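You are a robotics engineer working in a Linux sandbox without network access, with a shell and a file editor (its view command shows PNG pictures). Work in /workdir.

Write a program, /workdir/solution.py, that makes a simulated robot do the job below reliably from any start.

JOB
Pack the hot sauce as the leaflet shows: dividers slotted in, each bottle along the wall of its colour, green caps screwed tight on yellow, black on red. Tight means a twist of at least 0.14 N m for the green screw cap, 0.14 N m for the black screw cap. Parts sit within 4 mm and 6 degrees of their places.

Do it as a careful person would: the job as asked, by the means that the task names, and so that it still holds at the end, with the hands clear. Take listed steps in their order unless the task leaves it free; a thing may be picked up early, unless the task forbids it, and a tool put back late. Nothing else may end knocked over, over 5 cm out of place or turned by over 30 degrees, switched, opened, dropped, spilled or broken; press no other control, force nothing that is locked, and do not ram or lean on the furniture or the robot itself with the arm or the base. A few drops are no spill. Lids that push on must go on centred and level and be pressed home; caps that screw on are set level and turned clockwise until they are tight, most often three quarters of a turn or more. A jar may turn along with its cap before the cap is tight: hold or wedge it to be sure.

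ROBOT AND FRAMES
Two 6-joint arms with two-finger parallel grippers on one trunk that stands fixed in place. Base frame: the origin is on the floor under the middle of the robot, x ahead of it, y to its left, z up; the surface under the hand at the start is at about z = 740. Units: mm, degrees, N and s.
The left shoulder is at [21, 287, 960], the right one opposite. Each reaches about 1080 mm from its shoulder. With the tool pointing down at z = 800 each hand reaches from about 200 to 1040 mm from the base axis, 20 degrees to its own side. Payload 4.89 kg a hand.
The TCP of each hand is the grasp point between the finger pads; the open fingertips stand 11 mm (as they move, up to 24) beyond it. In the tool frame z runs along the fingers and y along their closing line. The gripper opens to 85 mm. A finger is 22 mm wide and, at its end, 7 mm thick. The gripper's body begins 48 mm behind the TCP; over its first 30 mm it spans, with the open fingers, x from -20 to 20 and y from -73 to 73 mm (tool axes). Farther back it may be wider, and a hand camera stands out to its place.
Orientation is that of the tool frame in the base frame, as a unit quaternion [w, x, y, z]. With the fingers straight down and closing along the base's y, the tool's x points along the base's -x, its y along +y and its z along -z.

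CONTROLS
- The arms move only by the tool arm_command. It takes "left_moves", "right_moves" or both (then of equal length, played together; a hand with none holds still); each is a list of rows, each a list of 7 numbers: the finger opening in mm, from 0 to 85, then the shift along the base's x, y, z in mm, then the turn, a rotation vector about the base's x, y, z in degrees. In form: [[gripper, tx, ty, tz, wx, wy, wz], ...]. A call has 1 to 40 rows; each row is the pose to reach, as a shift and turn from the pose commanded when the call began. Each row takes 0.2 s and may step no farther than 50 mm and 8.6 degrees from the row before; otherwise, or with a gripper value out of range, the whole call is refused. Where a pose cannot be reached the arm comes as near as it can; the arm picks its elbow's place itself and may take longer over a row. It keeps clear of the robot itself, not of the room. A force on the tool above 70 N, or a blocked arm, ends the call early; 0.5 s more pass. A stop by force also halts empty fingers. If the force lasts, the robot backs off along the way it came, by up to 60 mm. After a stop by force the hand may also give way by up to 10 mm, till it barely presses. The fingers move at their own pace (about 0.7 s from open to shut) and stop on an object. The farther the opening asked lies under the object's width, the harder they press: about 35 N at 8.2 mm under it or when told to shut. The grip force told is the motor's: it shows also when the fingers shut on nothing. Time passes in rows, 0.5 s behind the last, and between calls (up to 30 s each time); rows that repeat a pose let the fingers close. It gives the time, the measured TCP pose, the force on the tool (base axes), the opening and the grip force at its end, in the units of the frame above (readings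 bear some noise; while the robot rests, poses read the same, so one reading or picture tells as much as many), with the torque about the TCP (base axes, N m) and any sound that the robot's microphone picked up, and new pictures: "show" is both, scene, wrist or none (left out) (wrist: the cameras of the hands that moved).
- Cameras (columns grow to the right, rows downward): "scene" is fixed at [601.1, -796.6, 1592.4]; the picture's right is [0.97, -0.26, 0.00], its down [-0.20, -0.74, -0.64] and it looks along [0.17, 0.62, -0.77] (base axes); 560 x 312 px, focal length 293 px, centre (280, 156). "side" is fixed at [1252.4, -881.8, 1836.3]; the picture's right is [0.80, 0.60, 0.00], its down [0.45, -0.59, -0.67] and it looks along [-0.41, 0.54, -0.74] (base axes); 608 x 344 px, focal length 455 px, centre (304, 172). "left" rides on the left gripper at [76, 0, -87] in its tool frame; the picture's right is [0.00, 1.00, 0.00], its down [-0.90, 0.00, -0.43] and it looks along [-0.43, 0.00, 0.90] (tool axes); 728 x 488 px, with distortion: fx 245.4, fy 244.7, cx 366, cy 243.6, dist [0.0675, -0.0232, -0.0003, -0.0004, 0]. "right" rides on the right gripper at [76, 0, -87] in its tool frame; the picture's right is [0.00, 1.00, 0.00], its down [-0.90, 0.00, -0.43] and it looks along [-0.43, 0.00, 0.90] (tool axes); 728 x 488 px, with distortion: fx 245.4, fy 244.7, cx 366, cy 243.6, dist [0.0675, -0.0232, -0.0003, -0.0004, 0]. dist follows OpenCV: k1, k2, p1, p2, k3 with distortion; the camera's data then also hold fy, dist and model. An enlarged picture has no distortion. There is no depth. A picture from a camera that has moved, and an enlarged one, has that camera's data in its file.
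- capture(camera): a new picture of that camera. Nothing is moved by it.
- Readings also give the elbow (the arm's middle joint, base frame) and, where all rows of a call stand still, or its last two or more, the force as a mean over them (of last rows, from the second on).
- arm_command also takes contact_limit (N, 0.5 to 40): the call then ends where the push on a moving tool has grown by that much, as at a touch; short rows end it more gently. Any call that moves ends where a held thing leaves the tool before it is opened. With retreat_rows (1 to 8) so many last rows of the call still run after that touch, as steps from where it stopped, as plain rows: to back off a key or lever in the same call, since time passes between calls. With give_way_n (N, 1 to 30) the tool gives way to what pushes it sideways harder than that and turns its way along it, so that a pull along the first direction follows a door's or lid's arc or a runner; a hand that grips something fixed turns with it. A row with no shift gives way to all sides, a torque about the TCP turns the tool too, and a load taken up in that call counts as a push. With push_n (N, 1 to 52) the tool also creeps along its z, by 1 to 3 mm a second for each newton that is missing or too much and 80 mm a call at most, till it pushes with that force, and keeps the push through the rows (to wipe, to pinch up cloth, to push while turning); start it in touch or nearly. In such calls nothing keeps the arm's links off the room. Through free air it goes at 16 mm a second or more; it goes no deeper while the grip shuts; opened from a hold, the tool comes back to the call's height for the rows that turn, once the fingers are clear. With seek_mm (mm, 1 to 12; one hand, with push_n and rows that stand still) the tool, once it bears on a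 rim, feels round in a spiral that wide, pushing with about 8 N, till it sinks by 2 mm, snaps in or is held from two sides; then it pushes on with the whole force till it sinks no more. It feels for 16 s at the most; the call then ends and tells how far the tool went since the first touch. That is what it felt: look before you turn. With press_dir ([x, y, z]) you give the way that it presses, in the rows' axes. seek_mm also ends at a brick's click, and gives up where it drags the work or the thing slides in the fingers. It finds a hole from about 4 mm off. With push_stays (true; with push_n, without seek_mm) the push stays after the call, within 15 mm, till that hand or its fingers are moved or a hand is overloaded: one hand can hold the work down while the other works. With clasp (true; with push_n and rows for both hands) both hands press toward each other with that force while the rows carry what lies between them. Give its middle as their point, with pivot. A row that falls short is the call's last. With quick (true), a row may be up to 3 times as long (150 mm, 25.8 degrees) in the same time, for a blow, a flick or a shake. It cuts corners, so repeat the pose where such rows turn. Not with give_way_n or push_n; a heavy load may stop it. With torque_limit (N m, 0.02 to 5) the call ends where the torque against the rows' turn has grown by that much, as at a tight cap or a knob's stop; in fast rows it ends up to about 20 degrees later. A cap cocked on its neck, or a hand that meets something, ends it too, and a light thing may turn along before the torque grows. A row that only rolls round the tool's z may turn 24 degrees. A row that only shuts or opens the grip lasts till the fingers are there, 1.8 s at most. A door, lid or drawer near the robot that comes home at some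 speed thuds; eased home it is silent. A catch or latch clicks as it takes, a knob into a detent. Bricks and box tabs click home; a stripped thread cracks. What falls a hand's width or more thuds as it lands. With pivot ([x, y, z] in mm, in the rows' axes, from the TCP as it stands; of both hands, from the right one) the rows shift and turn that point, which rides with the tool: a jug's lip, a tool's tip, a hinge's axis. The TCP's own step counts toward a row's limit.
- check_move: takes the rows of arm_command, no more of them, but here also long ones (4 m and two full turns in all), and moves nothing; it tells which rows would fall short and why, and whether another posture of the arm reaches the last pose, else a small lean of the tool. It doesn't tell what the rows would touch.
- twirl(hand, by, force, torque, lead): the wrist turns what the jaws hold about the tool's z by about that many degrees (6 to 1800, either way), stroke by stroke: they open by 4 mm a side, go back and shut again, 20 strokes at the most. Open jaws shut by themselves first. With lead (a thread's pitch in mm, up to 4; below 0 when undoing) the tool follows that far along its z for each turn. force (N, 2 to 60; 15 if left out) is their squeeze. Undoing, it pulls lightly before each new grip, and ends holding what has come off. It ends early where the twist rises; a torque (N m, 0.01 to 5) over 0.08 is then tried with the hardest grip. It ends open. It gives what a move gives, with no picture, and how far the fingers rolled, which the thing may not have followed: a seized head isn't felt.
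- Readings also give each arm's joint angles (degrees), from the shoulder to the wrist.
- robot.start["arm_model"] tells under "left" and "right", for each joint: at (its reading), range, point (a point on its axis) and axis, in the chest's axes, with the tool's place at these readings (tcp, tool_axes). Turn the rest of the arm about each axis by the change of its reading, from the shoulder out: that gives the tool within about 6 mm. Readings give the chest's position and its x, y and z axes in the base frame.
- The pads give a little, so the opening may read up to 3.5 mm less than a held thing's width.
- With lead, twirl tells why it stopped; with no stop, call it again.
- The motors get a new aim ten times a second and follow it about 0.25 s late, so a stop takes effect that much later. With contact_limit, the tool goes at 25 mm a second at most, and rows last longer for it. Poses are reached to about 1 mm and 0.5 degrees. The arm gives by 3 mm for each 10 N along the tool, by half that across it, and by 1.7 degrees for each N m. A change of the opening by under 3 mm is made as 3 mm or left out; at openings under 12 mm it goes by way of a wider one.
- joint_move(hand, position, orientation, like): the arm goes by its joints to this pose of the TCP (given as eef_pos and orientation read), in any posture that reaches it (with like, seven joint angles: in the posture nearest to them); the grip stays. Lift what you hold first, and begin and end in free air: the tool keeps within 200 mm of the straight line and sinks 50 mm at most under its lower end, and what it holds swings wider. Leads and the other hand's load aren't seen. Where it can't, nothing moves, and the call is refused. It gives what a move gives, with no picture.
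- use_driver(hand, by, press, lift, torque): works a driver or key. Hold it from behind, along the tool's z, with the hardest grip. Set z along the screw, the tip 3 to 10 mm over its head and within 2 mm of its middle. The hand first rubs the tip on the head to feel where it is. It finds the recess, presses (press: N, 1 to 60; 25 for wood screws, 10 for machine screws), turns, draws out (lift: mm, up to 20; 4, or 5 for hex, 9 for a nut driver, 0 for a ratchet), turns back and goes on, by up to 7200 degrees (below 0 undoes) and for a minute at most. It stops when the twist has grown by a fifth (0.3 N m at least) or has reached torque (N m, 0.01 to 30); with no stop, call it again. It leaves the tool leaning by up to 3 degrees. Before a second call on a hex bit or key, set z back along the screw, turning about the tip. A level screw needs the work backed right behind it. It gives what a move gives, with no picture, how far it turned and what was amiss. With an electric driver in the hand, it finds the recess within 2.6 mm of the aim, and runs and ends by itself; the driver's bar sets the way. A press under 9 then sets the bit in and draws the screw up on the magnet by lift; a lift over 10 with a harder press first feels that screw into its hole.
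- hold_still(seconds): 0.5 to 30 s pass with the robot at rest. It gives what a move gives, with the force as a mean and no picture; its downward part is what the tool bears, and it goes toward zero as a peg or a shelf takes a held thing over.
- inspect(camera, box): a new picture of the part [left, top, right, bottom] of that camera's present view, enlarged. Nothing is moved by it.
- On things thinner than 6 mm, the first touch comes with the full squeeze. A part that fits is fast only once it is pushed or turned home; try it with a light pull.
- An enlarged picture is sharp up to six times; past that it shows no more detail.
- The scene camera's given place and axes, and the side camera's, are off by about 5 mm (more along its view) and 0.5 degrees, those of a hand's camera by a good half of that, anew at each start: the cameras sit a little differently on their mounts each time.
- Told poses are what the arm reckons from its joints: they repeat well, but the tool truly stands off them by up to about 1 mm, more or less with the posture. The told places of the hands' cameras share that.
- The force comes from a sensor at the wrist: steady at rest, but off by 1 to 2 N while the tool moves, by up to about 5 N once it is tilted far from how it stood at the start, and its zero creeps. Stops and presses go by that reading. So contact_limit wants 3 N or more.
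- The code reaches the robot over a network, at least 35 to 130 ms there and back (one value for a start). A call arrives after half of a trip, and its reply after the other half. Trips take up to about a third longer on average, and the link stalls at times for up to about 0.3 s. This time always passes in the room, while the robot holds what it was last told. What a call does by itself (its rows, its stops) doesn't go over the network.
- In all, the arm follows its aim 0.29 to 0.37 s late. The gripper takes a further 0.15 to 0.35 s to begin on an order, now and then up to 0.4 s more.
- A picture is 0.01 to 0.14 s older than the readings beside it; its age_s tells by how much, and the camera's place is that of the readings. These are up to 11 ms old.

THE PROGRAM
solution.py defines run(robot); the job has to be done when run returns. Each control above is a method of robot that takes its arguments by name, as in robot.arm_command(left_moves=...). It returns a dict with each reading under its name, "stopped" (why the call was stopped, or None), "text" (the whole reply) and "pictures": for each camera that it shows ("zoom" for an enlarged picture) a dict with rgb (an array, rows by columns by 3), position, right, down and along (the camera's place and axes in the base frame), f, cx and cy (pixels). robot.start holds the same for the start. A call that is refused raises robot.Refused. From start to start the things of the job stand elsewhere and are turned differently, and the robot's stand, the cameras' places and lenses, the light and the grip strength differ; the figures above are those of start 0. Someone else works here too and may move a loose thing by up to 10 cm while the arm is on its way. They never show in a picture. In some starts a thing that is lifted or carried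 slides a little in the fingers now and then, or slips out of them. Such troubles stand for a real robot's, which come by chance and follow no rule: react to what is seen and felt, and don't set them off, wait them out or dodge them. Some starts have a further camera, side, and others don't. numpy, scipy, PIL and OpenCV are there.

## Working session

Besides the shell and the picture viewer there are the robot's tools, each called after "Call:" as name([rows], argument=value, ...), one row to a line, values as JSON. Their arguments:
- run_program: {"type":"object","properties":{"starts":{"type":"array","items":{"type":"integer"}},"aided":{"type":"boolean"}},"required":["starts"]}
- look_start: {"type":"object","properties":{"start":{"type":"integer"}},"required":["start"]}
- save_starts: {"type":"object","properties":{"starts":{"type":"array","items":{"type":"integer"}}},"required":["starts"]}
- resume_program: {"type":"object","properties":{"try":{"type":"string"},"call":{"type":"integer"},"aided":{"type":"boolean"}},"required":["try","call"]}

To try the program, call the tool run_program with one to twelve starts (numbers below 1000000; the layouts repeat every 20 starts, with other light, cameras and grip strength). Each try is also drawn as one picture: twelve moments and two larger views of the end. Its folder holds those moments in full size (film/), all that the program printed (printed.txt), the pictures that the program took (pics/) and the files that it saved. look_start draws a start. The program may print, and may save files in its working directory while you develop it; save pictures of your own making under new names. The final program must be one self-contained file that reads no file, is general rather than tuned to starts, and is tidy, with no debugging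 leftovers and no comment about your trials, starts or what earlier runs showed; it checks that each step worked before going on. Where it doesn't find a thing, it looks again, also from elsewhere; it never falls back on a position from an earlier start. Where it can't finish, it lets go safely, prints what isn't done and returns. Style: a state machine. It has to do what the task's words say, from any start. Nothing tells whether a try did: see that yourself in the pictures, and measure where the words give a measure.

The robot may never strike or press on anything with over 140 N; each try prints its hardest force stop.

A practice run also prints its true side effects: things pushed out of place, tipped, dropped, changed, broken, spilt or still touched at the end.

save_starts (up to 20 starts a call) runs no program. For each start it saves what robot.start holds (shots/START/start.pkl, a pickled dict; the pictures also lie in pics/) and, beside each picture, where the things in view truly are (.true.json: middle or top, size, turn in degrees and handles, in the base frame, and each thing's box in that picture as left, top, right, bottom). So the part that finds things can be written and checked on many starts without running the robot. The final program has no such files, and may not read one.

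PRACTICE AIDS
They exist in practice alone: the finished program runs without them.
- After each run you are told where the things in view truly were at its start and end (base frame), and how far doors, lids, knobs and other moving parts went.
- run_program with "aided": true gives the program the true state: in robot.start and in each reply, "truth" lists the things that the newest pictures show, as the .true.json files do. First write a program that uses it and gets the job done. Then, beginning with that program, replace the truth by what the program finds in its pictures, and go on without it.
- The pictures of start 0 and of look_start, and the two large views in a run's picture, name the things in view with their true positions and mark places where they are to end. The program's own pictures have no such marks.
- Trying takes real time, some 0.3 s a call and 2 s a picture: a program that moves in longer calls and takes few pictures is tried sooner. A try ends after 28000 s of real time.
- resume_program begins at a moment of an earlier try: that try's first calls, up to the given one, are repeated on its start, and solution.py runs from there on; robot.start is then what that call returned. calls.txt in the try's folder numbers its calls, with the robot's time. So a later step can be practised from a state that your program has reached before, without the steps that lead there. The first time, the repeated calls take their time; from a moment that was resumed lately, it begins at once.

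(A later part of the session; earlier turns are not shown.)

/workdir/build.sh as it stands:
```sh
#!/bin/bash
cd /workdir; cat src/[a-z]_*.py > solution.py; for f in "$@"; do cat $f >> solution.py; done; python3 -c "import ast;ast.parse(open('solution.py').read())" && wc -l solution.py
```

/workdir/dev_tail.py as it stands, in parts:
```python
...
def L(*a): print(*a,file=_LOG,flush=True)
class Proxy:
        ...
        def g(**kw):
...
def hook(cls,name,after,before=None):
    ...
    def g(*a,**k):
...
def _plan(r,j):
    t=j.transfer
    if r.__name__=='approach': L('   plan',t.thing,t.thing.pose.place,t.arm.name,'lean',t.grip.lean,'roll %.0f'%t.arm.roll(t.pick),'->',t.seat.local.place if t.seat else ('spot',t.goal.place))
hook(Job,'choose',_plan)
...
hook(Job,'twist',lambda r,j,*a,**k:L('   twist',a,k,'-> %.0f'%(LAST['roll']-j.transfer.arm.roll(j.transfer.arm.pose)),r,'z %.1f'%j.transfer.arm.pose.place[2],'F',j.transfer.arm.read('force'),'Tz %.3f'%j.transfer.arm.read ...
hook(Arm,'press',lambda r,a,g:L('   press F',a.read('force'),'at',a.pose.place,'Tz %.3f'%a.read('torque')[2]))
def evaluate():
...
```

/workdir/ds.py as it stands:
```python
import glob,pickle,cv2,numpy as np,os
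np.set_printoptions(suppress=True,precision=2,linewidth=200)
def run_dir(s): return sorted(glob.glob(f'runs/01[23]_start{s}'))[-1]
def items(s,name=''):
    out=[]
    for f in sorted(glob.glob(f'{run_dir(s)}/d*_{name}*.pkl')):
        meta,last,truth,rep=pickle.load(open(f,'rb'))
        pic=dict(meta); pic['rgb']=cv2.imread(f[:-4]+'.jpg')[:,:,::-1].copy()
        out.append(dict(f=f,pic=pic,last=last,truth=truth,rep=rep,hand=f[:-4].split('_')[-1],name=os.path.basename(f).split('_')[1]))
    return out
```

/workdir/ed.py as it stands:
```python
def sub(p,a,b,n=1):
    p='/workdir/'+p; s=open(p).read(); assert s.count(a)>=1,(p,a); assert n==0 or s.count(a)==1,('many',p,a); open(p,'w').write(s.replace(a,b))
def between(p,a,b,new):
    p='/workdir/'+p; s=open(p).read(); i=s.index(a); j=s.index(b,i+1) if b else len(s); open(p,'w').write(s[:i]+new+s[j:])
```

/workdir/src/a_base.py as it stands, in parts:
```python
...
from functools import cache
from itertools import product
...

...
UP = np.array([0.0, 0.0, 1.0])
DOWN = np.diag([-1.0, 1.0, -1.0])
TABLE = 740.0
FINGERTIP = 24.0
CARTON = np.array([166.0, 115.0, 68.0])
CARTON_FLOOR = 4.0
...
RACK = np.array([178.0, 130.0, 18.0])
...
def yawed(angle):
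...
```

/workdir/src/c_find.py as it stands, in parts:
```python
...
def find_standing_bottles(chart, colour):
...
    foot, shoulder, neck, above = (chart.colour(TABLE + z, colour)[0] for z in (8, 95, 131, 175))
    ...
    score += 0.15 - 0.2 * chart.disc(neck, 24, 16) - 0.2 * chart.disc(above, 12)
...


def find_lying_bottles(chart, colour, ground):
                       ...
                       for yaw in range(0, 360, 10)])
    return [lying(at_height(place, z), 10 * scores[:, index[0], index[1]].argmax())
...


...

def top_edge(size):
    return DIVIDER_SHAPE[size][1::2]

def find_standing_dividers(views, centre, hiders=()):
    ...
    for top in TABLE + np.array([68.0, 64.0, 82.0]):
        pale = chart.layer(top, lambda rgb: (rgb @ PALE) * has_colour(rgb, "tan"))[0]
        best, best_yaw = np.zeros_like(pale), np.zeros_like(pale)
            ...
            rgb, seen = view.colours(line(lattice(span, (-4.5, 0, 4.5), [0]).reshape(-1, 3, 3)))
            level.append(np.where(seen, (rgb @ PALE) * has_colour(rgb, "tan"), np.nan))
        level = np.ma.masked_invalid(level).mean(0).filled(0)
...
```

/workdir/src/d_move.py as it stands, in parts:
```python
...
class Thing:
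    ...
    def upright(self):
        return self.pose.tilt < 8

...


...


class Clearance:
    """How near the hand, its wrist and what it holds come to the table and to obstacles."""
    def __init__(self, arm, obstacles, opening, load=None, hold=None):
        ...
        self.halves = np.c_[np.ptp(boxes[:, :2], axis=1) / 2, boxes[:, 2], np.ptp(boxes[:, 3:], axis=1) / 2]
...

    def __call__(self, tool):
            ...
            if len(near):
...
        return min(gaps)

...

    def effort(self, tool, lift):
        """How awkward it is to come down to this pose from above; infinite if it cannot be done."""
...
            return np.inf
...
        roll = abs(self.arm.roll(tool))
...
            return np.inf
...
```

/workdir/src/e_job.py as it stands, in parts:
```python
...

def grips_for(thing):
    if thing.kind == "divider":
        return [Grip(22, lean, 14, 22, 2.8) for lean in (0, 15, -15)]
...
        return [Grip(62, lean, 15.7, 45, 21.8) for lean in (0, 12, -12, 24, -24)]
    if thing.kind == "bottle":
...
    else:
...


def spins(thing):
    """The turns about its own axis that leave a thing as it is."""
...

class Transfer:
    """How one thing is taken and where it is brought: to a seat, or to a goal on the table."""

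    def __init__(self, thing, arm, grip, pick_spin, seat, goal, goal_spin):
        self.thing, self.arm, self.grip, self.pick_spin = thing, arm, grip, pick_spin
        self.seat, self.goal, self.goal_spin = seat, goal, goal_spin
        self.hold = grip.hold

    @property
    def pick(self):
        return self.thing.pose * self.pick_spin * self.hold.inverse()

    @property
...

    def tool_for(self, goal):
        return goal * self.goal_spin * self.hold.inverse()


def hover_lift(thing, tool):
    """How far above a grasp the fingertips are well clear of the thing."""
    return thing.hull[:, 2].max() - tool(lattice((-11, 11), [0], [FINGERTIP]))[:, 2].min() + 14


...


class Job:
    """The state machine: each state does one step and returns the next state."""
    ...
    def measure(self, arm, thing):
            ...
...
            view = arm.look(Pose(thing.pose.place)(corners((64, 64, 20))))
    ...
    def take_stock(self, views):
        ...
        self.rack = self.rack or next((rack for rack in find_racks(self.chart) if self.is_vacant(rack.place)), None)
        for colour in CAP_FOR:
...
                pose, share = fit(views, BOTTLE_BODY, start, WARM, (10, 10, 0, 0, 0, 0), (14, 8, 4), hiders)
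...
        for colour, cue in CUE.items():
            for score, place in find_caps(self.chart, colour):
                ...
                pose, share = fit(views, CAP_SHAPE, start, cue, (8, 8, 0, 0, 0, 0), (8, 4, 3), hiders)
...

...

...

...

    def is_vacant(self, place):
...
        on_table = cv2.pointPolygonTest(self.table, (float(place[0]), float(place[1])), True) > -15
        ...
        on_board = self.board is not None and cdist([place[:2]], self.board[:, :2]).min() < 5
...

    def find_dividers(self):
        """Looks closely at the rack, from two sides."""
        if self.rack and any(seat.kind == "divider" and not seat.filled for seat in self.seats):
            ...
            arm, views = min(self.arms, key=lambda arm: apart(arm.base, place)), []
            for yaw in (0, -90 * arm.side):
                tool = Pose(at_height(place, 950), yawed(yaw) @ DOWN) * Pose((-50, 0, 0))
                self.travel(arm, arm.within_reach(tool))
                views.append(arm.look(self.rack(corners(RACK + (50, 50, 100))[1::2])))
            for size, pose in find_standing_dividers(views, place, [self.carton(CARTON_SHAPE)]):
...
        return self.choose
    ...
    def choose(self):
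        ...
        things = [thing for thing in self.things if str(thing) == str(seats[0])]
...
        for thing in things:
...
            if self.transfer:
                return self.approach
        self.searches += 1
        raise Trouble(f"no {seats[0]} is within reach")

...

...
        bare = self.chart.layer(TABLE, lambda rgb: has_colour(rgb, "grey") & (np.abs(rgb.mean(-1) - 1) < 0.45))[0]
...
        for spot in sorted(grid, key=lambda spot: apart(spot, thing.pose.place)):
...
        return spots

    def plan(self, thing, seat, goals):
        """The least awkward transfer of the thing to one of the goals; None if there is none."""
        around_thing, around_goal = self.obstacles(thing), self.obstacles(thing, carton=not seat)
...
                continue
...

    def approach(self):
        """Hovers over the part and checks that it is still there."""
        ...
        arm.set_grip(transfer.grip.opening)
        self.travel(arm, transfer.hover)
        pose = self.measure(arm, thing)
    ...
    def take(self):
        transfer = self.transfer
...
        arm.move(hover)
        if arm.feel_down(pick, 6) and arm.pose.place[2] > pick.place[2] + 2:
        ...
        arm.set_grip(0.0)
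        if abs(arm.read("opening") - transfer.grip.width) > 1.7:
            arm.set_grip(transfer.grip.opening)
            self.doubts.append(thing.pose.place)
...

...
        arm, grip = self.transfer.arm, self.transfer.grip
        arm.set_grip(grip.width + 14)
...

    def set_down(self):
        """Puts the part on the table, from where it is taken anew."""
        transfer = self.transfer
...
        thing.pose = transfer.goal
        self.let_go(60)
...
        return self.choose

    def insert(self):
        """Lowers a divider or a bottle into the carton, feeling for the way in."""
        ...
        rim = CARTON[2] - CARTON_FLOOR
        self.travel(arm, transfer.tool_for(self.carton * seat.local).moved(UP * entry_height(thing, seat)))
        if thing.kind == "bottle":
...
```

```bash
cd /workdir
cat > e1.py <<'E'
from ed import *
sub('src/c_find.py','''    return [(value, lying(at_height(place, z), 10 * scores[:, index[0], index[1]].argmax()))
            for value, place, index in chart.peaks(scores.max(0), 0.4, 45)]''','''    return [lying(at_height(place, z), 10 * scores[:, index[0], index[1]].argmax())
            for _, place, index in chart.peaks(scores.max(0), 0.65, 45)]''')
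sub('src/c_find.py','''    """Places where a bottle of this colour stands, best first."""''','''    """Poses of bottles of this colour that stand on the table, best first."""''')
sub('src/c_find.py','''    return [(value, place) for value, place, _ in chart.peaks(score, 0.6, 45)]''','''    return [Pose(at_height(place, TABLE + BOTTLE_HEIGHT / 2)) for _, place, _ in chart.peaks(score, 0.6, 45)]''')
# Thing.distance, Clearance
sub('src/d_move.py','''        return self.pose.tilt < 8
''','''        return self.pose.tilt < 8

    def distance(self, local):
        """How far points, given in the thing's own frame, lie outside it."""
        radius = self.size[1] / 2
        beyond = np.maximum(np.abs(local) - self.size / 2 + (radius, radius, 0), 0)
        return np.hypot(np.maximum(np.hypot(*beyond.T[:2]) - radius, 0), beyond[:, 2])
''')
between('src/d_move.py','''                radius = self.load.size[1] / 2''','''        return min(gaps)''','''                gaps.append(self.load.distance(held.local(near)).min())
''')
sub('src/d_move.py','''        self.body = np.vstack([m + corners(2 * h) for m, h in zip(self.middles[1:], self.halves[1:])])''',
'''        self.tips, self.body = np.split(np.vstack([m + corners(2 * h) for m, h in zip(self.middles, self.halves)]), [8])''')
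between('src/d_move.py','    def effort(self',None,'''    def effort(self, tool, lift):
        """How awkward it is to come down to this pose from above; infinite if it cannot be done."""
        tilt = angle_between(tool.axes[:, 2], -UP)
        if tilt > 62 or tool(self.tips)[:, 2].min() < TABLE - 2.5:
            return np.inf
        margin = min(self.arm.margin(tool), self.arm.margin(above(tool, lift)))
        roll = abs(self.arm.roll(tool))
        if margin < 0 or roll > 165 or (gap := min(self(tool), self(above(tool, lift / 2)))) < 3:
            return np.inf
        return (4 * max(15 - gap, 0) + 0.3 * max(30 - margin, 0) + tilt + 100 * abs(tool.axes[2, 1])
                + roll / 30 + apart(tool.place, self.arm.base) / 50)
''')
sub('src/d_move.py','''class Clearance:''','''def above(tool, lift):
    """The tool's pose raised as steeply as can be without a shift along the closing line."""
    return tool.moved(lift * unit(UP - tool.axes[2, 1] * tool.axes[:, 1]))


class Clearance:''')

between('src/e_job.py','def grips_for','def spins','''def grips_for(thing):
    if thing.kind == "divider":
        return [Grip(22, lean, 14, 22, 2.8) for lean in (0, 15, -15)]
    if thing.kind == "bottle" and thing.upright:
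        return [Grip(62, lean, 15.7, 45, 21.8) for lean in (0, 12, -12, 24, -24)]
    if thing.kind == "bottle":
        return [Grip(-10, lean, 13, 60, 44.5) for lean in (60, -60, -45, 90, -90, 120, -120)]
    if thing.upright:
        leans = ((0, 18), (15, 20.3), (30, 23))
    else:
        leans = ((150, 23), (135, 25)) if thing.pose.tilt > 135 else ((50, 21), (60, 22), (90, 16))
    return [Grip(0, lean, back, 45, 29.4) for angle, back in leans for lean in {angle, -angle}]


''')
between('src/e_job.py','class Transfer','class Job','''class Transfer:
    """How one thing is taken and where it is brought: to a seat, or to a goal on the table."""

    def __init__(self, thing, arm, grip, pick_spin, seat, goal, goal_spin):
        self.thing, self.arm, self.grip, self.pick_spin = thing, arm, grip, pick_spin
        self.seat, self.goal, self.goal_spin = seat, goal, goal_spin
        self.hold = grip.hold

    @property
    def pick(self):
        return self.thing.pose * self.pick_spin * self.hold.inverse()

    @property
    def hover(self):
        return above(self.pick, hover_lift(self.thing, self.pick))

    def tool_for(self, goal):
        return goal * self.goal_spin * self.hold.inverse()


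def hover_lift(thing, tool):
    """How far above a grasp the fingertips are well clear of the thing."""
    return thing.hull[:, 2].max() - tool(lattice((-11, 11), [0], [FINGERTIP]))[:, 2].min() + 14


def entry_height(thing, seat):
    """How far above its goal a thing is brought before it is lowered."""
    return 25 if seat is None else 50 if thing.kind == "cap" else CARTON[2] - CARTON_FLOOR + 14


''')
between('src/e_job.py','''        for colour in CAP_FOR:
            for _, place in find_standing''','''        for colour, cue in CUE.items():''','''        for colour in CAP_FOR:
            for start in find_standing_bottles(self.chart, colour):
                pose, share = fit(views, BOTTLE_BODY, start, WARM, (10, 10, 0, 0, 0, 0), (14, 8, 4), hiders)
                if share > 0.4:
                    self.note(Thing("bottle", colour, pose))
        for colour, ground in product(CAP_FOR, (TABLE, TABLE + RACK[2])):
            if self.lacks("bottle", colour):
                for start in find_lying_bottles(self.chart, colour, ground):
                    pose, share = fit(views, BOTTLE_BODY, start, WARM, (10, 10, 3, 3, 3, 10), (14, 8, 4), hiders)
                    if share > 0.5 and self.lacks("bottle", colour):
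                        self.note(Thing("bottle", colour, pose))
''')
sub('src/e_job.py','''                if (score > 0.3 if colour == "green" else share > 0.66) and self.is_vacant(pose.place):
                    self.things.append(Thing("cap", colour, pose))
''','''                if score > 0.3 if colour == "green" else share > 0.66:
                    self.note(Thing("cap", colour, pose))

    def lacks(self, kind, sort):
        """Whether fewer such things are known for sure than there are empty seats for them."""
        name = f"{sort} {kind}"
        known = sum(str(thing) == name and not self.doubted(thing) for thing in self.things)
        return known < sum(str(seat) == name and not seat.filled for seat in self.seats)

    def doubted(self, thing):
        return sum(apart(thing.pose.place, place) < 15 for place in self.doubts)

    def note(self, thing):
        """Adds a thing that has been seen, unless it would share its room with another."""
        core = thing.pose(thing.shape / 2)
        if self.is_vacant(thing.pose.place) and all(other.distance(other.pose.local(core)).all() for other in self.things):
            self.things.append(thing)
''')
sub('src/e_job.py','''        """Whether this place is on the table, and nothing else is known to take it up."""''','''        """Whether this place is on the table, clear of the carton and the leaflet."""''')
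sub('src/e_job.py','''        taken = any(apart(place, thing.pose.place) < 25 for thing in self.things)
        return on_table and not (on_carton or on_board or taken)''','''        return on_table and not (on_carton or on_board)''')
sub('src/e_job.py','''                if self.is_vacant(pose.place):
                    self.things.append(Thing("divider", size, pose))''','''                self.note(Thing("divider", size, pose))''')
between('src/e_job.py','''        things.sort(key''','''    def approach''','''        things.sort(key=lambda thing: (self.doubted(thing), apart(thing.pose.place, self.carton.place)))
        for thing in things:
            seats.sort(key=lambda seat: -apart(self.carton(seat.local.place), thing.pose.place))
            self.transfer = next(filter(None, self.ways(thing, seats)), None)
            if self.transfer:
                return self.approach
        self.searches += 1
        raise Trouble(f"no {seats[0]} is within reach")

    def ways(self, thing, seats):
        """Transfers by preference: to a seat, else upright onto the table, else onto its side."""
        for seat in seats if thing.upright else ():
            yield self.plan(thing, seat, [self.carton * seat.local])
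        if thing.kind != "divider":
            spots = self.free_spots(thing, seats)
            yield self.plan(thing, None, [Pose(spot + UP * thing.size[2] / 2) for spot in spots])
            if not thing.upright:
                yield self.plan(thing, None, [lying(spot + UP * thing.size[0] / 2, yaw)
                                              for spot in spots for yaw in range(0, 360, 45)])

    def free_spots(self, thing, seats):
        """Places on bare table, near the thing, that an arm reaches as well as one of the seats."""
        bare = self.chart.layer(TABLE, lambda rgb: has_colour(rgb, "grey") & (np.abs(rgb.mean(-1) - 1) < 0.45))[0]
        grid = self.chart.points(TABLE)[::8, ::8][self.chart.disc(bare, 70)[::8, ::8] > 0.9]
        grid, spots = grid[cdist(grid[:, :2], self.obstacles(thing)[:, :2]).min(1) > 70], []
        arms = [arm for arm in self.arms
                if any(arm.margin(Pose(at_height(self.carton(seat.local.place), 950), DOWN)) > 0 for seat in seats)]
        for spot in sorted(grid, key=lambda spot: apart(spot, thing.pose.place)):
            if (len(spots) < 12 and all(apart(spot, other) > 70 for other in spots)
                    and any(arm.margin(Pose(at_height(spot, 1000), DOWN)) > 20 for arm in arms)):
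                spots.append(spot)
        return spots

    def plan(self, thing, seat, goals):
        """The least awkward transfer of the thing to one of the goals; None if there is none."""
        around_thing, around_goal = self.obstacles(thing), self.obstacles(thing, carton=not seat)
        best, least, entry = None, np.inf, entry_height(thing, seat)
        for grip, arm in product(grips_for(thing), self.arms):
            if seat and thing.kind == "cap" and grip.lean:
                continue
            tool, clearance = grip.hold.inverse(), Clearance(arm, around_thing, grip.opening)
            picks = [(thing.pose * spin * tool, spin) for spin in spins(thing)]
            pick_effort, pick_spin = min(((clearance.effort(pick, hover_lift(thing, pick)), spin)
                                          for pick, spin in picks), key=itemgetter(0))
            if pick_effort >= least:
                continue
            clearance = Clearance(arm, around_goal, grip.opening)
            effort, goal, goal_spin = min(
                ((pick_effort + clearance.effort(goal * spin * tool, entry) + apart(goal.place, thing.pose.place) / 10,
                  goal, spin) for goal, spin in product(goals, spins(thing))),
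                key=itemgetter(0), default=(np.inf, None, None))
            if effort < least:
                transfer = Transfer(thing, arm, grip, pick_spin, seat, goal, goal_spin)
                with suppress(Trouble):
                    Clearance(arm, around_thing, grip.width, thing, grip.hold).route(
                        transfer.hover, transfer.tool_for(goal).moved(UP * entry))
                    best, least = transfer, effort
        return best

''')
sub('src/a_base.py','from itertools import product','from itertools import product\nfrom operator import itemgetter')
sub('src/e_job.py','''transfer.pick.moved(UP * hover_lift(thing, transfer.pick)))''','''transfer.hover)''')
sub('src/e_job.py','''        arm, thing, pick = transfer.arm, transfer.thing, transfer.pick
        hover = pick.moved(UP * hover_lift(thing, pick))
''','''        arm, thing, pick, hover = transfer.arm, transfer.thing, transfer.pick, transfer.hover
''')
between('src/e_job.py','''        if thing.kind == "bottle":
            mouth = thing''','''        else:
            pose, share = fit([arm.look()]''','''        if thing.kind == "bottle" and thing.upright:
            mouth = thing.pose * Pose(UP * BOTTLE_HEIGHT / 2)
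            return find_mouth([arm.look(mouth(corners((70, 70, 1))))], thing.pose, 12)
        if thing.kind == "bottle":
            hiders = [other.hull for other in self.things if other is not thing]
            pose, share = fit([arm.look()], BOTTLE_BODY, thing.pose, WARM, (6, 6, 0, 0, 0, 4), (8, 4, 2), hiders)
        elif thing.kind == "cap":
            view = arm.look(Pose(thing.pose.place)(corners((64, 64, 20))))
            pose, share = fit([view], CAP_SHAPE, thing.pose, CUE[thing.sort], (6, 6, 0, 0, 0, 0), (7, 3, 1.5))
''')
between('src/e_job.py','''    def let_go''','''    def insert''','''    def let_go(self, way):
        """Opens the fingers and draws them back along their own line."""
        arm, grip = self.transfer.arm, self.transfer.grip
        arm.set_grip(grip.width + 14)
        arm.move(arm.within_reach(arm.aim * Pose(-UP * way)))

    def set_down(self):
        """Puts the part on the table, from where it is taken anew."""
        transfer = self.transfer
        arm, thing, tool = transfer.arm, transfer.thing, transfer.tool_for(transfer.goal)
        self.travel(arm, tool.moved(UP * entry_height(thing, None)))
        if not arm.feel_down(tool.moved(-UP * 8), 4) or arm.pose.place[2] > tool.place[2] + 12:
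            raise Trouble(f"the {thing} does not come to rest on the table")
        thing.pose = transfer.goal
        self.let_go(60)
        self.things.append(thing)
        return self.choose

''')
sub('src/e_job.py','''.moved(UP * (rim + 14)))''','''.moved(UP * entry_height(thing, seat)))''')
E
python3 e1.py && ./build.sh dev_tail.py && cat > t24.py <<'E'
from tv import *
exec(src('d_move.py','e_job.py'))
import pickle
def mkjob(name,g0):
    R=Run(name); s=int(name.split('start')[1])%20
    class Rb: start=pickle.load(open(f'shots/{s}/start.pkl','rb'))
    j=Job(Rb); ns=R.nums('survey'); g=[n for n in ns if n>=g0][:8]; V=[R.view(n) for n in g]; j.carton=R.carton(g[0])
    T=[t for n in g for t in R.meta[n]['truth']]
    for se in j.seats: se.filled=any(se.kind in t['name'] and np.linalg.norm(j.carton(se.local.place)-t['centre'])<8 for t in T)
    j.board=find_board([R.view(n) for n in R.nums('get_bearings')[:8]]); j.take_stock(V); return j
if __name__=='__main__':
  for name,g0 in (('021_start5',173),('021_start8',177),('022_start13',179),('022_start17',249),('022_start18',220)):
    j=mkjob(name,g0); th=[t for t in j.things if not t.upright]; j.things=[t for t in j.things if t.kind=='cap' or str(t)!=str(th[0])]+th
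    t0=time.time()
    try: j.choose(); t=j.transfer; print(name,len(th),t.thing.pose.place.round(),t.arm.name,t.grip.lean,'bank %.2f'%t.pick.axes[2,1],'gap %.0f'%Clearance(t.arm,j.obstacles(t.thing),60)(t.pick),t.goal.place.round(),round(t.goal.tilt),'%.1fs'%(time.time()-t0))
    except Trouble as e: print(name,len(th),e,'%.1fs'%(time.time()-t0))
E
python3 t24.py
```

```text
1428 solution.py
021_start5 1 [ 819. -203.  761.] right -60 bank 0.00 gap 12 [ 730. -290.  810.] 0 1.1s
021_start8 1 [ 875. -337.  762.] right 60 bank -0.00 gap 22 [ 650. -330.  810.] 0 2.0s
022_start13 1 [ 937. -348.  761.] right -90 bank 0.00 gap 28 [ 830. -330.  762.] 90 1.2s
022_start17 1 [ 535. -438.  762.] right -45 bank -0.00 gap 22 [ 530. -350.  810.] 0 1.3s
022_start18 1 [ 377. -197.  763.] right -45 bank -0.00 gap 22 [ 470. -190.  810.] 0 2.0s
```

```bash
cd /workdir && python3 - <<'E'
from ed import *
sub('src/e_job.py','''                        self.note(Thing("bottle", colour, pose))
        for colour, cue''','''                        self.note(Thing("bottle", colour, pose.at(max(pose.place[2], TABLE + BOTTLE_RADIUS))))
        for colour, cue''')
sub('dev_tail.py',"('spot',t.goal.place))","('spot',t.goal.place,round(t.goal.tilt)))")
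sub('dev_tail.py',"hook(Arm,'press'","hook(Job,'take',lambda r,j:L('   held %.1f %.0f'%(j.transfer.arm.read('opening'),j.transfer.arm.read('grasp_force'))))\nhook(Arm,'press'")
E
./build.sh dev_tail.py
```

```text
1429 solution.py
```

Call:
run_program(starts=[5,13,18], aided=true)

```text
start 5: the program ran to its end; ended at 1157 s after 656 calls; force stops 0; side effects: none; picture: runs/023_start5/film.png
truly, at the start (base frame, mm): sauce carton middle [637.0, -64.0, 777.0], turned 157.0 degrees; long divider middle [757.0, 200.0, 776.0], turned -90.0 degrees; short divider middle [715.0, 200.0, 776.0], turned -90.0 degrees; short divider middle [673.0, 200.0, 776.0], turned -90.0 degrees; yellow sauce bottle middle [753.0, -325.0, 810.0], turned 146.0 degrees; yellow sauce bottle middle [852.0, -460.0, 810.0], turned 8.0 degrees; yellow sauce bottle middle [472.0, -28.0, 810.0], turned -15.0 degrees; red sauce bottle middle [491.0, -513.0, 810.0], turned -69.0 degrees; red sauce bottle middle [654.0, -311.0, 810.0], turned -5.0 degrees; red sauce bottle middle [679.0, -476.0, 810.0], turned -25.0 degrees; green screw cap middle [796.0, 73.0, 748.0], turned 172.0 degrees; green screw cap middle [677.0, -390.0, 748.0], turned 113.0 degrees; green screw cap middle [471.0, 131.0, 748.0], turned -40.0 degrees; black screw cap middle [594.0, 275.0, 748.0], turned -124.0 degrees; black screw cap middle [539.0, -272.0, 748.0], turned -156.0 degrees; black screw cap middle [573.0, 95.0, 748.0], turned -80.0 degrees
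truly, at the end (base frame, mm): sauce carton middle [640.0, -65.0, 777.0], turned 156.0 degrees; long divider middle [640.0, -66.0, 779.0], turned -24.0 degrees; short divider middle [617.0, -55.0, 779.0], turned -114.0 degrees; short divider middle [664.0, -76.0, 779.0], turned -114.0 degrees; yellow sauce bottle middle [606.0, -22.0, 817.0], turned 149.0 degrees; yellow sauce bottle middle [651.0, -43.0, 817.0], turned 45.0 degrees; yellow sauce bottle middle [697.0, -63.0, 817.0], turned -24.0 degrees; red sauce bottle middle [676.0, -109.0, 817.0], turned -37.0 degrees; red sauce bottle middle [584.0, -68.0, 817.0], turned 0.0 degrees; red sauce bottle middle [630.0, -89.0, 817.0], turned -7.0 degrees; green screw cap middle [606.0, -22.0, 882.0], turned 133.0 degrees; green screw cap middle [651.0, -43.0, 882.0], turned 136.0 degrees; green screw cap middle [686.0, 83.0, 755.0], turned -103.0 degrees; black screw cap middle [630.0, -89.0, 882.0], turned -179.0 degrees; black screw cap middle [584.0, -68.0, 882.0], turned -156.0 degrees; black screw cap middle [676.0, -109.0, 882.0], turned -140.0 degrees
Trouble: the part slipped out of the fingers
Trouble: the part slipped out of the fingers
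Trouble: the green cap is not where it was
Trouble: the green cap is not where it was
Trouble: the green cap is not where it was
Trouble: the green cap is not where it was
Trouble: the green cap is not where it was
Trouble: the green cap is not where it was
Trouble: the green cap is not where it was
Trouble: the green cap is not where it was
Trouble: the green cap is not where it was
Trouble: the green cap is not where it was
Trouble: the green cap is not where it was
Not done: green cap (the green cap is not where it was).

start 13: the program ran to its end; ended at 960 s after 522 calls; force stops 0; side effects: none; picture: runs/023_start13/film.png
truly, at the start (base frame, mm): sauce carton middle [696.0, -88.0, 777.0], turned -35.0 degrees; long divider middle [807.0, 200.0, 776.0], turned -90.0 degrees; short divider middle [765.0, 200.0, 776.0], turned -90.0 degrees; short divider middle [723.0, 200.0, 776.0], turned -90.0 degrees; yellow sauce bottle middle [604.0, -408.0, 810.0], turned 105.0 degrees; yellow sauce bottle middle [760.0, -457.0, 810.0], turned -114.0 degrees; yellow sauce bottle middle [676.0, -310.0, 810.0], turned 106.0 degrees; red sauce bottle middle [890.0, -537.0, 810.0], turned -98.0 degrees; red sauce bottle middle [676.0, -492.0, 810.0], turned -82.0 degrees; red sauce bottle middle [842.0, -237.0, 810.0], turned 122.0 degrees; green screw cap middle [507.0, 24.0, 748.0], turned 81.0 degrees; green screw cap middle [515.0, -90.0, 748.0], turned 118.0 degrees; green screw cap middle [576.0, 330.0, 748.0], turned -177.0 degrees; black screw cap middle [843.0, -58.0, 748.0], turned -157.0 degrees; black screw cap middle [751.0, -293.0, 748.0], turned 90.0 degrees; black screw cap middle [488.0, 185.0, 748.0], turned -108.0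 degrees
truly, at the end (base frame, mm): sauce carton middle [696.0, -88.0, 777.0], turned -35.0 degrees; long divider middle [696.0, -88.0, 779.0], turned -35.0 degrees; short divider middle [716.0, -103.0, 779.0], turned 55.0 degrees; short divider middle [675.0, -73.0, 779.0], turned 55.0 degrees; yellow sauce bottle middle [639.0, -77.0, 817.0], turned 145.0 degrees; yellow sauce bottle middle [680.0, -108.0, 817.0], turned -90.0 degrees; yellow sauce bottle middle [599.0, -232.0, 765.0], turned -1.0 degrees; red sauce bottle middle [752.0, -96.0, 817.0], turned -71.0 degrees; red sauce bottle middle [711.0, -67.0, 817.0], turned -37.0 degrees; red sauce bottle middle [668.0, -36.0, 817.0], turned 147.0 degrees; green screw cap middle [507.0, 24.0, 748.0], turned 81.0 degrees; green screw cap middle [515.0, -90.0, 748.0], turned 118.0 degrees; green screw cap middle [576.0, 330.0, 748.0], turned -177.0 degrees; black screw cap middle [843.0, -58.0, 748.0], turned -157.0 degrees; black screw cap middle [751.0, -293.0, 748.0], turned 90.0 degrees; black screw cap middle [488.0, 185.0, 748.0], turned -108.0 degrees
Trouble: the part slipped out of the fingers
Trouble: no short divider is within reach
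Trouble: the part slipped out of the fingers
Trouble: no short divider is within reach
Trouble: no short divider is within reach
Trouble: no short divider is within reach
Trouble: the part slipped out of the fingers
Trouble: the fingers did not shut on the yellow bottle
Trouble: the fingers did not shut on the yellow bottle
Trouble: the fingers did not shut on the yellow bottle
Trouble: the fingers did not shut on the yellow bottle
Trouble: the fingers did not shut on the yellow bottle
Trouble: the fingers did not shut on the yellow bottle
Not done: yellow bottle, black cap, black cap, black cap, green cap, green cap, green cap (the fingers did not shut on the yellow bottle).

start 18: the program ran to its end; ended at 962 s after 529 calls; force stops 0; side effects: none; picture: runs/023_start18/film.png
truly, at the start (base frame, mm): sauce carton middle [630.0, -23.0, 777.0], turned 56.0 degrees; long divider middle [707.0, 300.0, 776.0], turned -90.0 degrees; short divider middle [665.0, 300.0, 776.0], turned -90.0 degrees; short divider middle [623.0, 300.0, 776.0], turned -90.0 degrees; yellow sauce bottle middle [625.0, -208.0, 810.0], turned -93.0 degrees; yellow sauce bottle middle [433.0, -88.0, 810.0], turned -157.0 degrees; yellow sauce bottle middle [565.0, -329.0, 810.0], turned 8.0 degrees; red sauce bottle middle [537.0, -207.0, 810.0], turned 66.0 degrees; red sauce bottle middle [421.0, 36.0, 810.0], turned -124.0 degrees; red sauce bottle middle [649.0, -446.0, 810.0], turned -11.0 degrees; green screw cap middle [436.0, 131.0, 748.0], turned -84.0 degrees; green screw cap middle [744.0, -262.0, 748.0], turned 89.0 degrees; green screw cap middle [574.0, 202.0, 748.0], turned -69.0 degrees; black screw cap middle [501.0, 213.0, 748.0], turned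 121.0 degrees; black screw cap middle [408.0, -260.0, 748.0], turned 92.0 degrees; black screw cap middle [693.0, 164.0, 748.0], turned 37.0 degrees
truly, at the end (base frame, mm): sauce carton middle [630.0, -23.0, 777.0], turned 56.0 degrees; long divider middle [630.0, -23.0, 779.0], turned -124.0 degrees; short divider middle [644.0, -2.0, 779.0], turned 146.0 degrees; short divider middle [616.0, -44.0, 779.0], turned 146.0 degrees; yellow sauce bottle middle [679.0, 6.0, 817.0], turned -82.0 degrees; yellow sauce bottle middle [652.0, -36.0, 817.0], turned -160.0 degrees; yellow sauce bottle middle [622.0, -81.0, 817.0], turned 34.0 degrees; red sauce bottle middle [637.0, 32.0, 817.0], turned 46.0 degrees; red sauce bottle middle [608.0, -8.0, 817.0], turned -129.0 degrees; red sauce bottle middle [580.0, -48.0, 817.0], turned 9.0 degrees; green screw cap middle [436.0, 131.0, 748.0], turned -84.0 degrees; green screw cap middle [744.0, -262.0, 748.0], turned 89.0 degrees; green screw cap middle [574.0, 202.0, 748.0], turned -69.0 degrees; black screw cap middle [580.0, -48.0, 882.0], turned 74.0 degrees; black screw cap middle [637.0, 32.0, 882.0], turned 76.0 degrees; black screw cap middle [758.0, 40.0, 755.0], turned -124.0 degrees
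Trouble: the part slipped out of the fingers
Trouble: no black cap is within reach
Trouble: the black cap is not where it was
Trouble: the black cap is not where it was
Trouble: the black cap is not where it was
Trouble: the black cap is not where it was
Trouble: no black cap is within reach
Trouble: no black cap is within reach
Trouble: no black cap is within reach
Trouble: no black cap is within reach
Trouble: the black cap is not where it was
Trouble: the black cap is not where it was
Trouble: no black cap is within reach
Not done: black cap, green cap, green cap, green cap (no black cap is within reach).
```

```bash
cd /workdir; grep -A32 "slipped" runs/023_start5/log.txt | head -32 | cut -c1-170 | grep -v "pic\|carton"; echo; grep -n -E "recover|plan|held|measure|feel" runs/023_start13/log.txt | sed -n '4,22p' | cut -c1-170; grep -E "recover|plan|held|measure|feel" runs/023_start13/log.txt | tail -5 | cut -c1-170;  grep -E "things" runs/023_start13/log.txt | head -7 | grep -o "'[a-z]* divider.*"
```

```text
[104 t192 p25 cpu17] recover the part slipped out of the fingers
[107 t196 p25 cpu17] survey 
[127 t223 p33 cpu21] find_dividers 
[127 t223 p33 cpu21] choose 
   plan red bottle [ 653.  -311.2  810. ] right lean 0 roll 2 -> [51.  25.5 40. ]
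[127 t223 p33 cpu22] approach 
   measure red bottle 1.0 (array([ 0.7,  0.8, -0. ]), 'err [ 0.8 -0.4 -0. ] yaw 7.0 ttilt 0')
[130 t232 p34 cpu22] take 
   feel False at [ 654.2 -310.   887.8] above goal 0.1
   held 21.6 29
[134 t238 p34 cpu22] insert 
   inhand 1.0 [-0.   0.   0.5] err [ 1.3  0.6 -0.4] yaw 7.5 ttilt 0
   feel True at [580.8 -67.4 895.1] above goal 5.9
[141 t251 p36 cpu22] check_seat 
   measure red bottle 1.0 (array([ 0.3, -0.7, -0. ]), 'err [ 1.6 -0.   0. ] yaw -14.0 ttilt 0')
[142 t251 p37 cpu22] choose 
   plan red bottle [ 679.3 -476.8  810. ] right lean 0 roll 3 -> [ 0.  25.5 40. ]
[142 t251 p37 cpu23] approach 
   measure red bottle 1.0 (array([ 1. ,  0.8, -0.1]), 'err [ 1.3 -0.1 -0.1] yaw 25.0 ttilt 0')
[145 t256 p38 cpu23] take 
   feel False at [ 680.4 -475.8  887. ] above goal -0.6
   held 21.6 30
[149 t262 p38 cpu23] insert 
   inhand 1.0 [-0.4  0.  -0.3] err [ 0.9 -0.2 -0.4] yaw 10.3 ttilt 0

13:   held 2.7 29
17:   feel True at [695.8 -88.2 813.2] above goal 4.1
19:   feel True at [695.9 -87.4 834.7] above goal 5.7
21:   plan short divider [725.4 202.3 789.2] left lean 0 roll -83 -> [25.5  0.   2. ]
24:   measure short divider 0.9 (array([-1.6, -1.1,  0. ]), 'err [ 0.8  1.1 13.2] yaw -0.1 ttilt 0')
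26:   feel False at [724.  201.2 825.1] above goal -0.1
27:[68 t135 p21 cpu19] recover the part slipped out of the fingers
34:[93 t182 p31 cpu29] recover no short divider is within reach
41:   plan short divider [764.9 179.1 773.5] left lean 0 roll -82 -> [25.5  0.   2. ]
44:   measure short divider 0.79 (array([ 0.3, -0. ,  0. ]), 'err [  0.2 -20.9  -2.5] yaw -0.1 ttilt 0')
46:   feel False at [765.1 179.4 809.2] above goal -0.3
47:   held 2.7 29
49:[124 t238 p42 cpu36] recover the part slipped out of the fingers
56:   plan short divider [767.5 201.1 775.3] left lean 0 roll -83 -> [25.5  0.   2. ]
59:   measure short divider 0.99 (array([0.3, 0.2, 0. ]), 'err [ 1.8  0.3 -0.7] yaw 0.1 ttilt 2')
61:   feel False at [767.6 201.  811.3] above goal -0.0
62:   held 2.7 29
66:   feel False at [ 717.  -101.9  837.3] above goal 0.0
68:   feel True at [ 717.2 -103.2  834.6] above goal 5.6
[489 t899 p152 cpu111] recover the fingers did not shut on the yellow bottle
   plan yellow bottle [ 599.9 -231.4  762.5] right lean -60 roll 77 -> ('spot', array([ 530., -230.,  810.]), 0)
   measure yellow bottle 0.76 (array([-0.5, -0.2,  0. ]), 'err [-0.7  0.4 -2.5] yaw -85.3 ttilt 87')
   feel False at [ 599.7 -235.7  773.2] above goal -0.4
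[518 t953 p161 cpu119] recover the fingers did not shut on the yellow bottle
'short divider [765. 200. 774.] 0', 'long divider [807. 200. 774.] 0', 'short divider [725. 202. 789.] 0']
'short divider [765. 179. 774.] 0']
'short divider [768. 201. 775.] 0']
'short divider [724. 200. 773.] 0']
```

```bash
cd /workdir && for d in runs/02[123]_*; do echo -n "${d:5} "; grep -m1 -E "things" $d/log.txt | grep -o "'[a-z]* divider.*" | sed -E "s/ divider//g; s/[]'[]//g; s/\. */ /g"; done; grep -h -A7 "'spot'" runs/023_start5/log.txt | grep -E "held|feel|measure" | head; grep -h -A12 "'spot'" runs/023_start13/log.txt | grep -E "held|feel" | head -3; grep -n "opening" runs/023_start13/calls.txt | tail -2 | cut -c1-300
```

```text
021_start11 short 815 200 777 0, long 857 200 777 0, short 773 200 776 0
021_start5 short 715 200 777 0, short 673 200 776 0, long 757 200 775 0
021_start7 short 765 350 775 0, short 723 350 775 0, long 807 350 774 0
021_start8 short 765 250 775 0, short 723 250 776 0, long 807 251 776 0
022_start11 short 815 200 776 0, short 773 200 775 0, long 857 200 776 0
022_start12 short 623 350 777 0, short 665 350 777 0, long 707 350 776 0
022_start13 short 765 199 774 0, long 807 200 776 0, short 723 200 776 0
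022_start14 short 715 350 774 0, short 672 350 775 0, long 757 350 774 0
022_start15 short 624 351 777 0, short 665 351 776 0, long 707 351 776 0
022_start16 short 615 251 775 0, short 573 251 775 0, long 657 252 775 0
022_start17 short 764 249 777 0, short 723 249 777 0, long 806 249 776 0
022_start18 short 623 300 777 0, short 665 300 777 0, long 707 300 776 0
022_start19 short 715 300 776 0, short 673 300 775 0, long 757 300 775 0
023_start13 short 765 200 774 0, long 807 200 774 0, short 725 202 789 0
023_start18 short 665 300 776 0, short 623 300 775 0, long 707 300 776 0
023_start5 short 715 200 776 0, short 673 200 775 0, long 756 200 776 0
   feel False at [ 601.9 -235.3  773.4] above goal -0.2
   feel False at [ 601.1 -234.6  773.6] above goal -0.1
   feel False at [ 600.7 -234.4  773.1] above goal -0.5
```

```bash
cd /workdir && sed -n '516,519p' runs/023_start13/calls.txt | cut -c1-250; cat > t25.py <<'E'
from tv import *
R=Run('023_start13'); ns=R.nums('find_dividers'); print(ns)
ims=[draw(R.view(n)) for n in ns[:8]]
sheet(ims,4,sc=0.45)
print([i.shape for i in ims])
E
python3 t25.py
```

```text
516 949.3 s arm_command
517 951.4 s arm_command
518 953.0 s arm_command
519 954.3 s arm_command
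[42, 44, 91, 93, 114, 116, 147, 149, 190, 192, 213, 215, 236, 238]
[(485, 728, 3), (485, 728, 3), (485, 728, 3), (485, 728, 3), (485, 728, 3), (485, 728, 3), (485, 728, 3), (485, 728, 3)]
```

View /workdir/v/a.png

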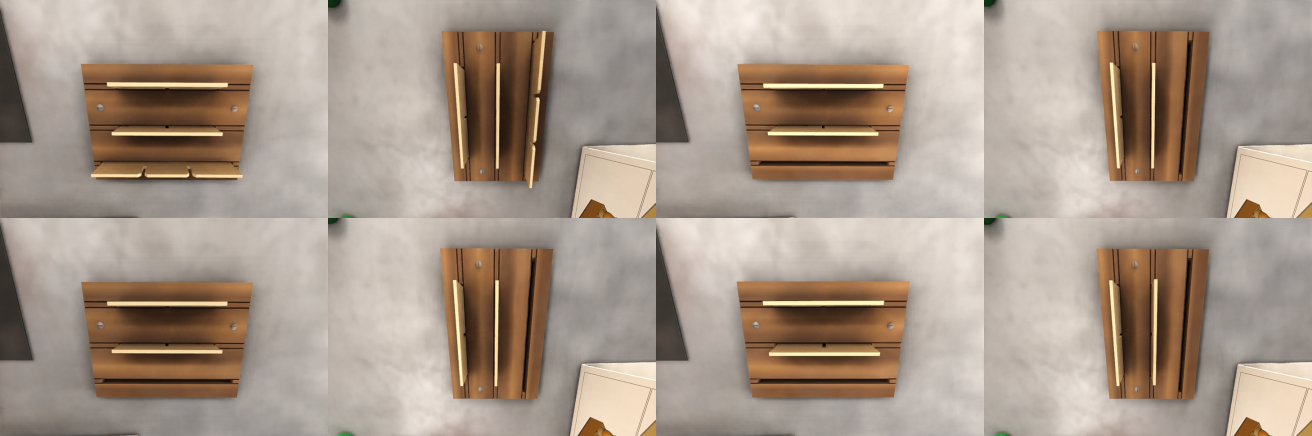

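```bash
cd /workdir && python3 - <<'E'
from ed import *
sub('src/c_find.py','''def top_edge(size):''','''def paleness(rgb):
    """Highest on bright cut card, and zero on grey."""
    return (rgb @ PALE) * (rgb[..., 0] > 1.12 * rgb[..., 2]) * (rgb[..., 1] > 0.6 * rgb[..., 0])


def top_edge(size):''')
sub('src/c_find.py','''lambda rgb: (rgb @ PALE) * has_colour(rgb, "tan"))[0]''','''paleness)[0]''')
sub('src/c_find.py','''(rgb @ PALE) * has_colour(rgb, "tan"), np.nan''','''paleness(rgb), np.nan''')
sub('src/e_job.py','''            for yaw in (0, -90 * arm.side):
                tool = Pose(at_height(place, 950), yawed(yaw) @ DOWN) * Pose((-50, 0, 0))
                self.travel(arm, arm.within_reach(tool))
                views.append(arm.look(self.rack(corners(RACK + (50, 50, 100))[1::2])))''','''            for yaw, shift in ((0, (-70, 0, 0)), (-90 * arm.side, (-50, -40 * arm.side, 0)), (0, (-10, 0, 0))):
                tool = Pose(at_height(place, 950), yawed(yaw) @ DOWN) * Pose(shift)
                self.travel(arm, arm.within_reach(tool))
                views.append(arm.look(self.rack(corners(RACK + (50, 50, 100))[1::2])))''')
sub('src/e_job.py','from two sides','from three places')
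sub('src/e_job.py','''        if abs(arm.read("opening") - transfer.grip.width) > 1.7:
            arm.set_grip(transfer.grip.opening)''','''        if abs(arm.read("opening") - transfer.grip.width) > 1.2 + 0.04 * transfer.grip.width:
            arm.set_grip(transfer.grip.opening)''')
sub('dev_tail.py',"hook(Job,'take',lambda r,j:L('   held %.1f %.0f'%(j.transfer.arm.read('opening'),j.transfer.arm.read('grasp_force'))))","hook(Arm,'set_grip',lambda r,a,o:L('   held %.1f %.0f'%(a.read('opening'),a.read('grasp_force')),a.read('force')) if o==0 else None)")
E
cat > t26.py <<'E'
from tv import *
from multiprocessing import Pool
def one(name):
    R=Run(name); ns=R.nums('find_dividers'); out=[]; k=3 if name>='024' else 2
    for g in [ns[i:i+k] for i in range(0,len(ns),k)][:4]:
        V=[R.view(n) for n in g]; C=R.carton(g[0]); T=list({tuple(t['centre']):t for n in g for t in R.meta[n]['truth'] if 'divider' in t['name'] and apart(t['centre'],C.place)>60}.values())
        if not T: continue
        F=find_standing_dividers(V,np.mean([t['centre'] for t in T],0),[C(CARTON_SHAPE)])
        E=[(p.place-tnear(T,s,p.place)['centre']).round() if tnear(T,s) else np.full(3,99) for s,p in F]
        if len(F)!=len(T) or np.abs(E).max()>3: out.append(f'{name} {g} {len(T)} {E}')
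    return out
if __name__=='__main__':
    cv2.setNumThreads(1)
    for o in sum(Pool(2).map(one,[os.path.basename(d) for d in sorted(glob.glob('runs/'+sys.argv[1]+'*'))]),[]): print(o[:200])
E
python3 t26.py '02[123]'
cat > t25.py <<'E'
from tv import *
ims=[]
for name in ('023_start5','023_start18'):
    R=Run(name); ns=R.nums('approach')[-2:]
    for n in ns: ims.append(cv2.resize(draw(R.view(n)),(360,240)))
    print(name,[t for t in R.meta[n]['truth'] if 'cap' in t['name'] and t['tilt']>10])
    c=np.array([t for t in R.meta[n]['truth'] if 'cap' in t['name'] and t['tilt']>10][0]['centre'])
    V=[v for v in map(R.view,R.nums('survey')[-8:]) if v.shows(v.rays(c[None]))[0]]
    cr=[cv2.resize(cv2.getRectSubPix(np.ascontiguousarray(v.raw[:,:,::-1]),(45,30),tuple(map(float,v.pixels(c[None])[0]))),(180,120),interpolation=cv2.INTER_CUBIC) for v in (V*4)[:4]]
    ims.append(np.vstack([np.hstack(cr[:2]),np.hstack(cr[2:])]))
sheet(ims,3)
E
python3 t25.py | cut -c1-200
```

```text
022_start15 [92, 94] 2 [array([ 0.,  1., -1.]), array([ 0.,  1., -0.]), array([27.,  3., 16.])]
023_start13 [114, 116] 2 [array([-0., -0., -2.]), array([ 1., -0., -2.]), array([28.,  4., 16.])]
023_start13 [147, 149] 2 [array([ 2.,  0., -1.]), array([ 1., -0., -2.]), array([27.,  7., 16.])]
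023_start5 [{'name': 'green screw cap', 'centre': [686.0, 83.0, 755.0], 'size': [30.0, 30.0, 17.0], 'yaw': -103.0, 'tilt': 90, 'foot_top_z': [735.0, 775.0]}]
023_start18 [{'name': 'black screw cap', 'centre': [758.0, 40.0, 755.0], 'size': [30.0, 30.0, 17.0], 'yaw': -124.0, 'tilt': 90, 'foot_top_z': [736.0, 774.0]}]
```

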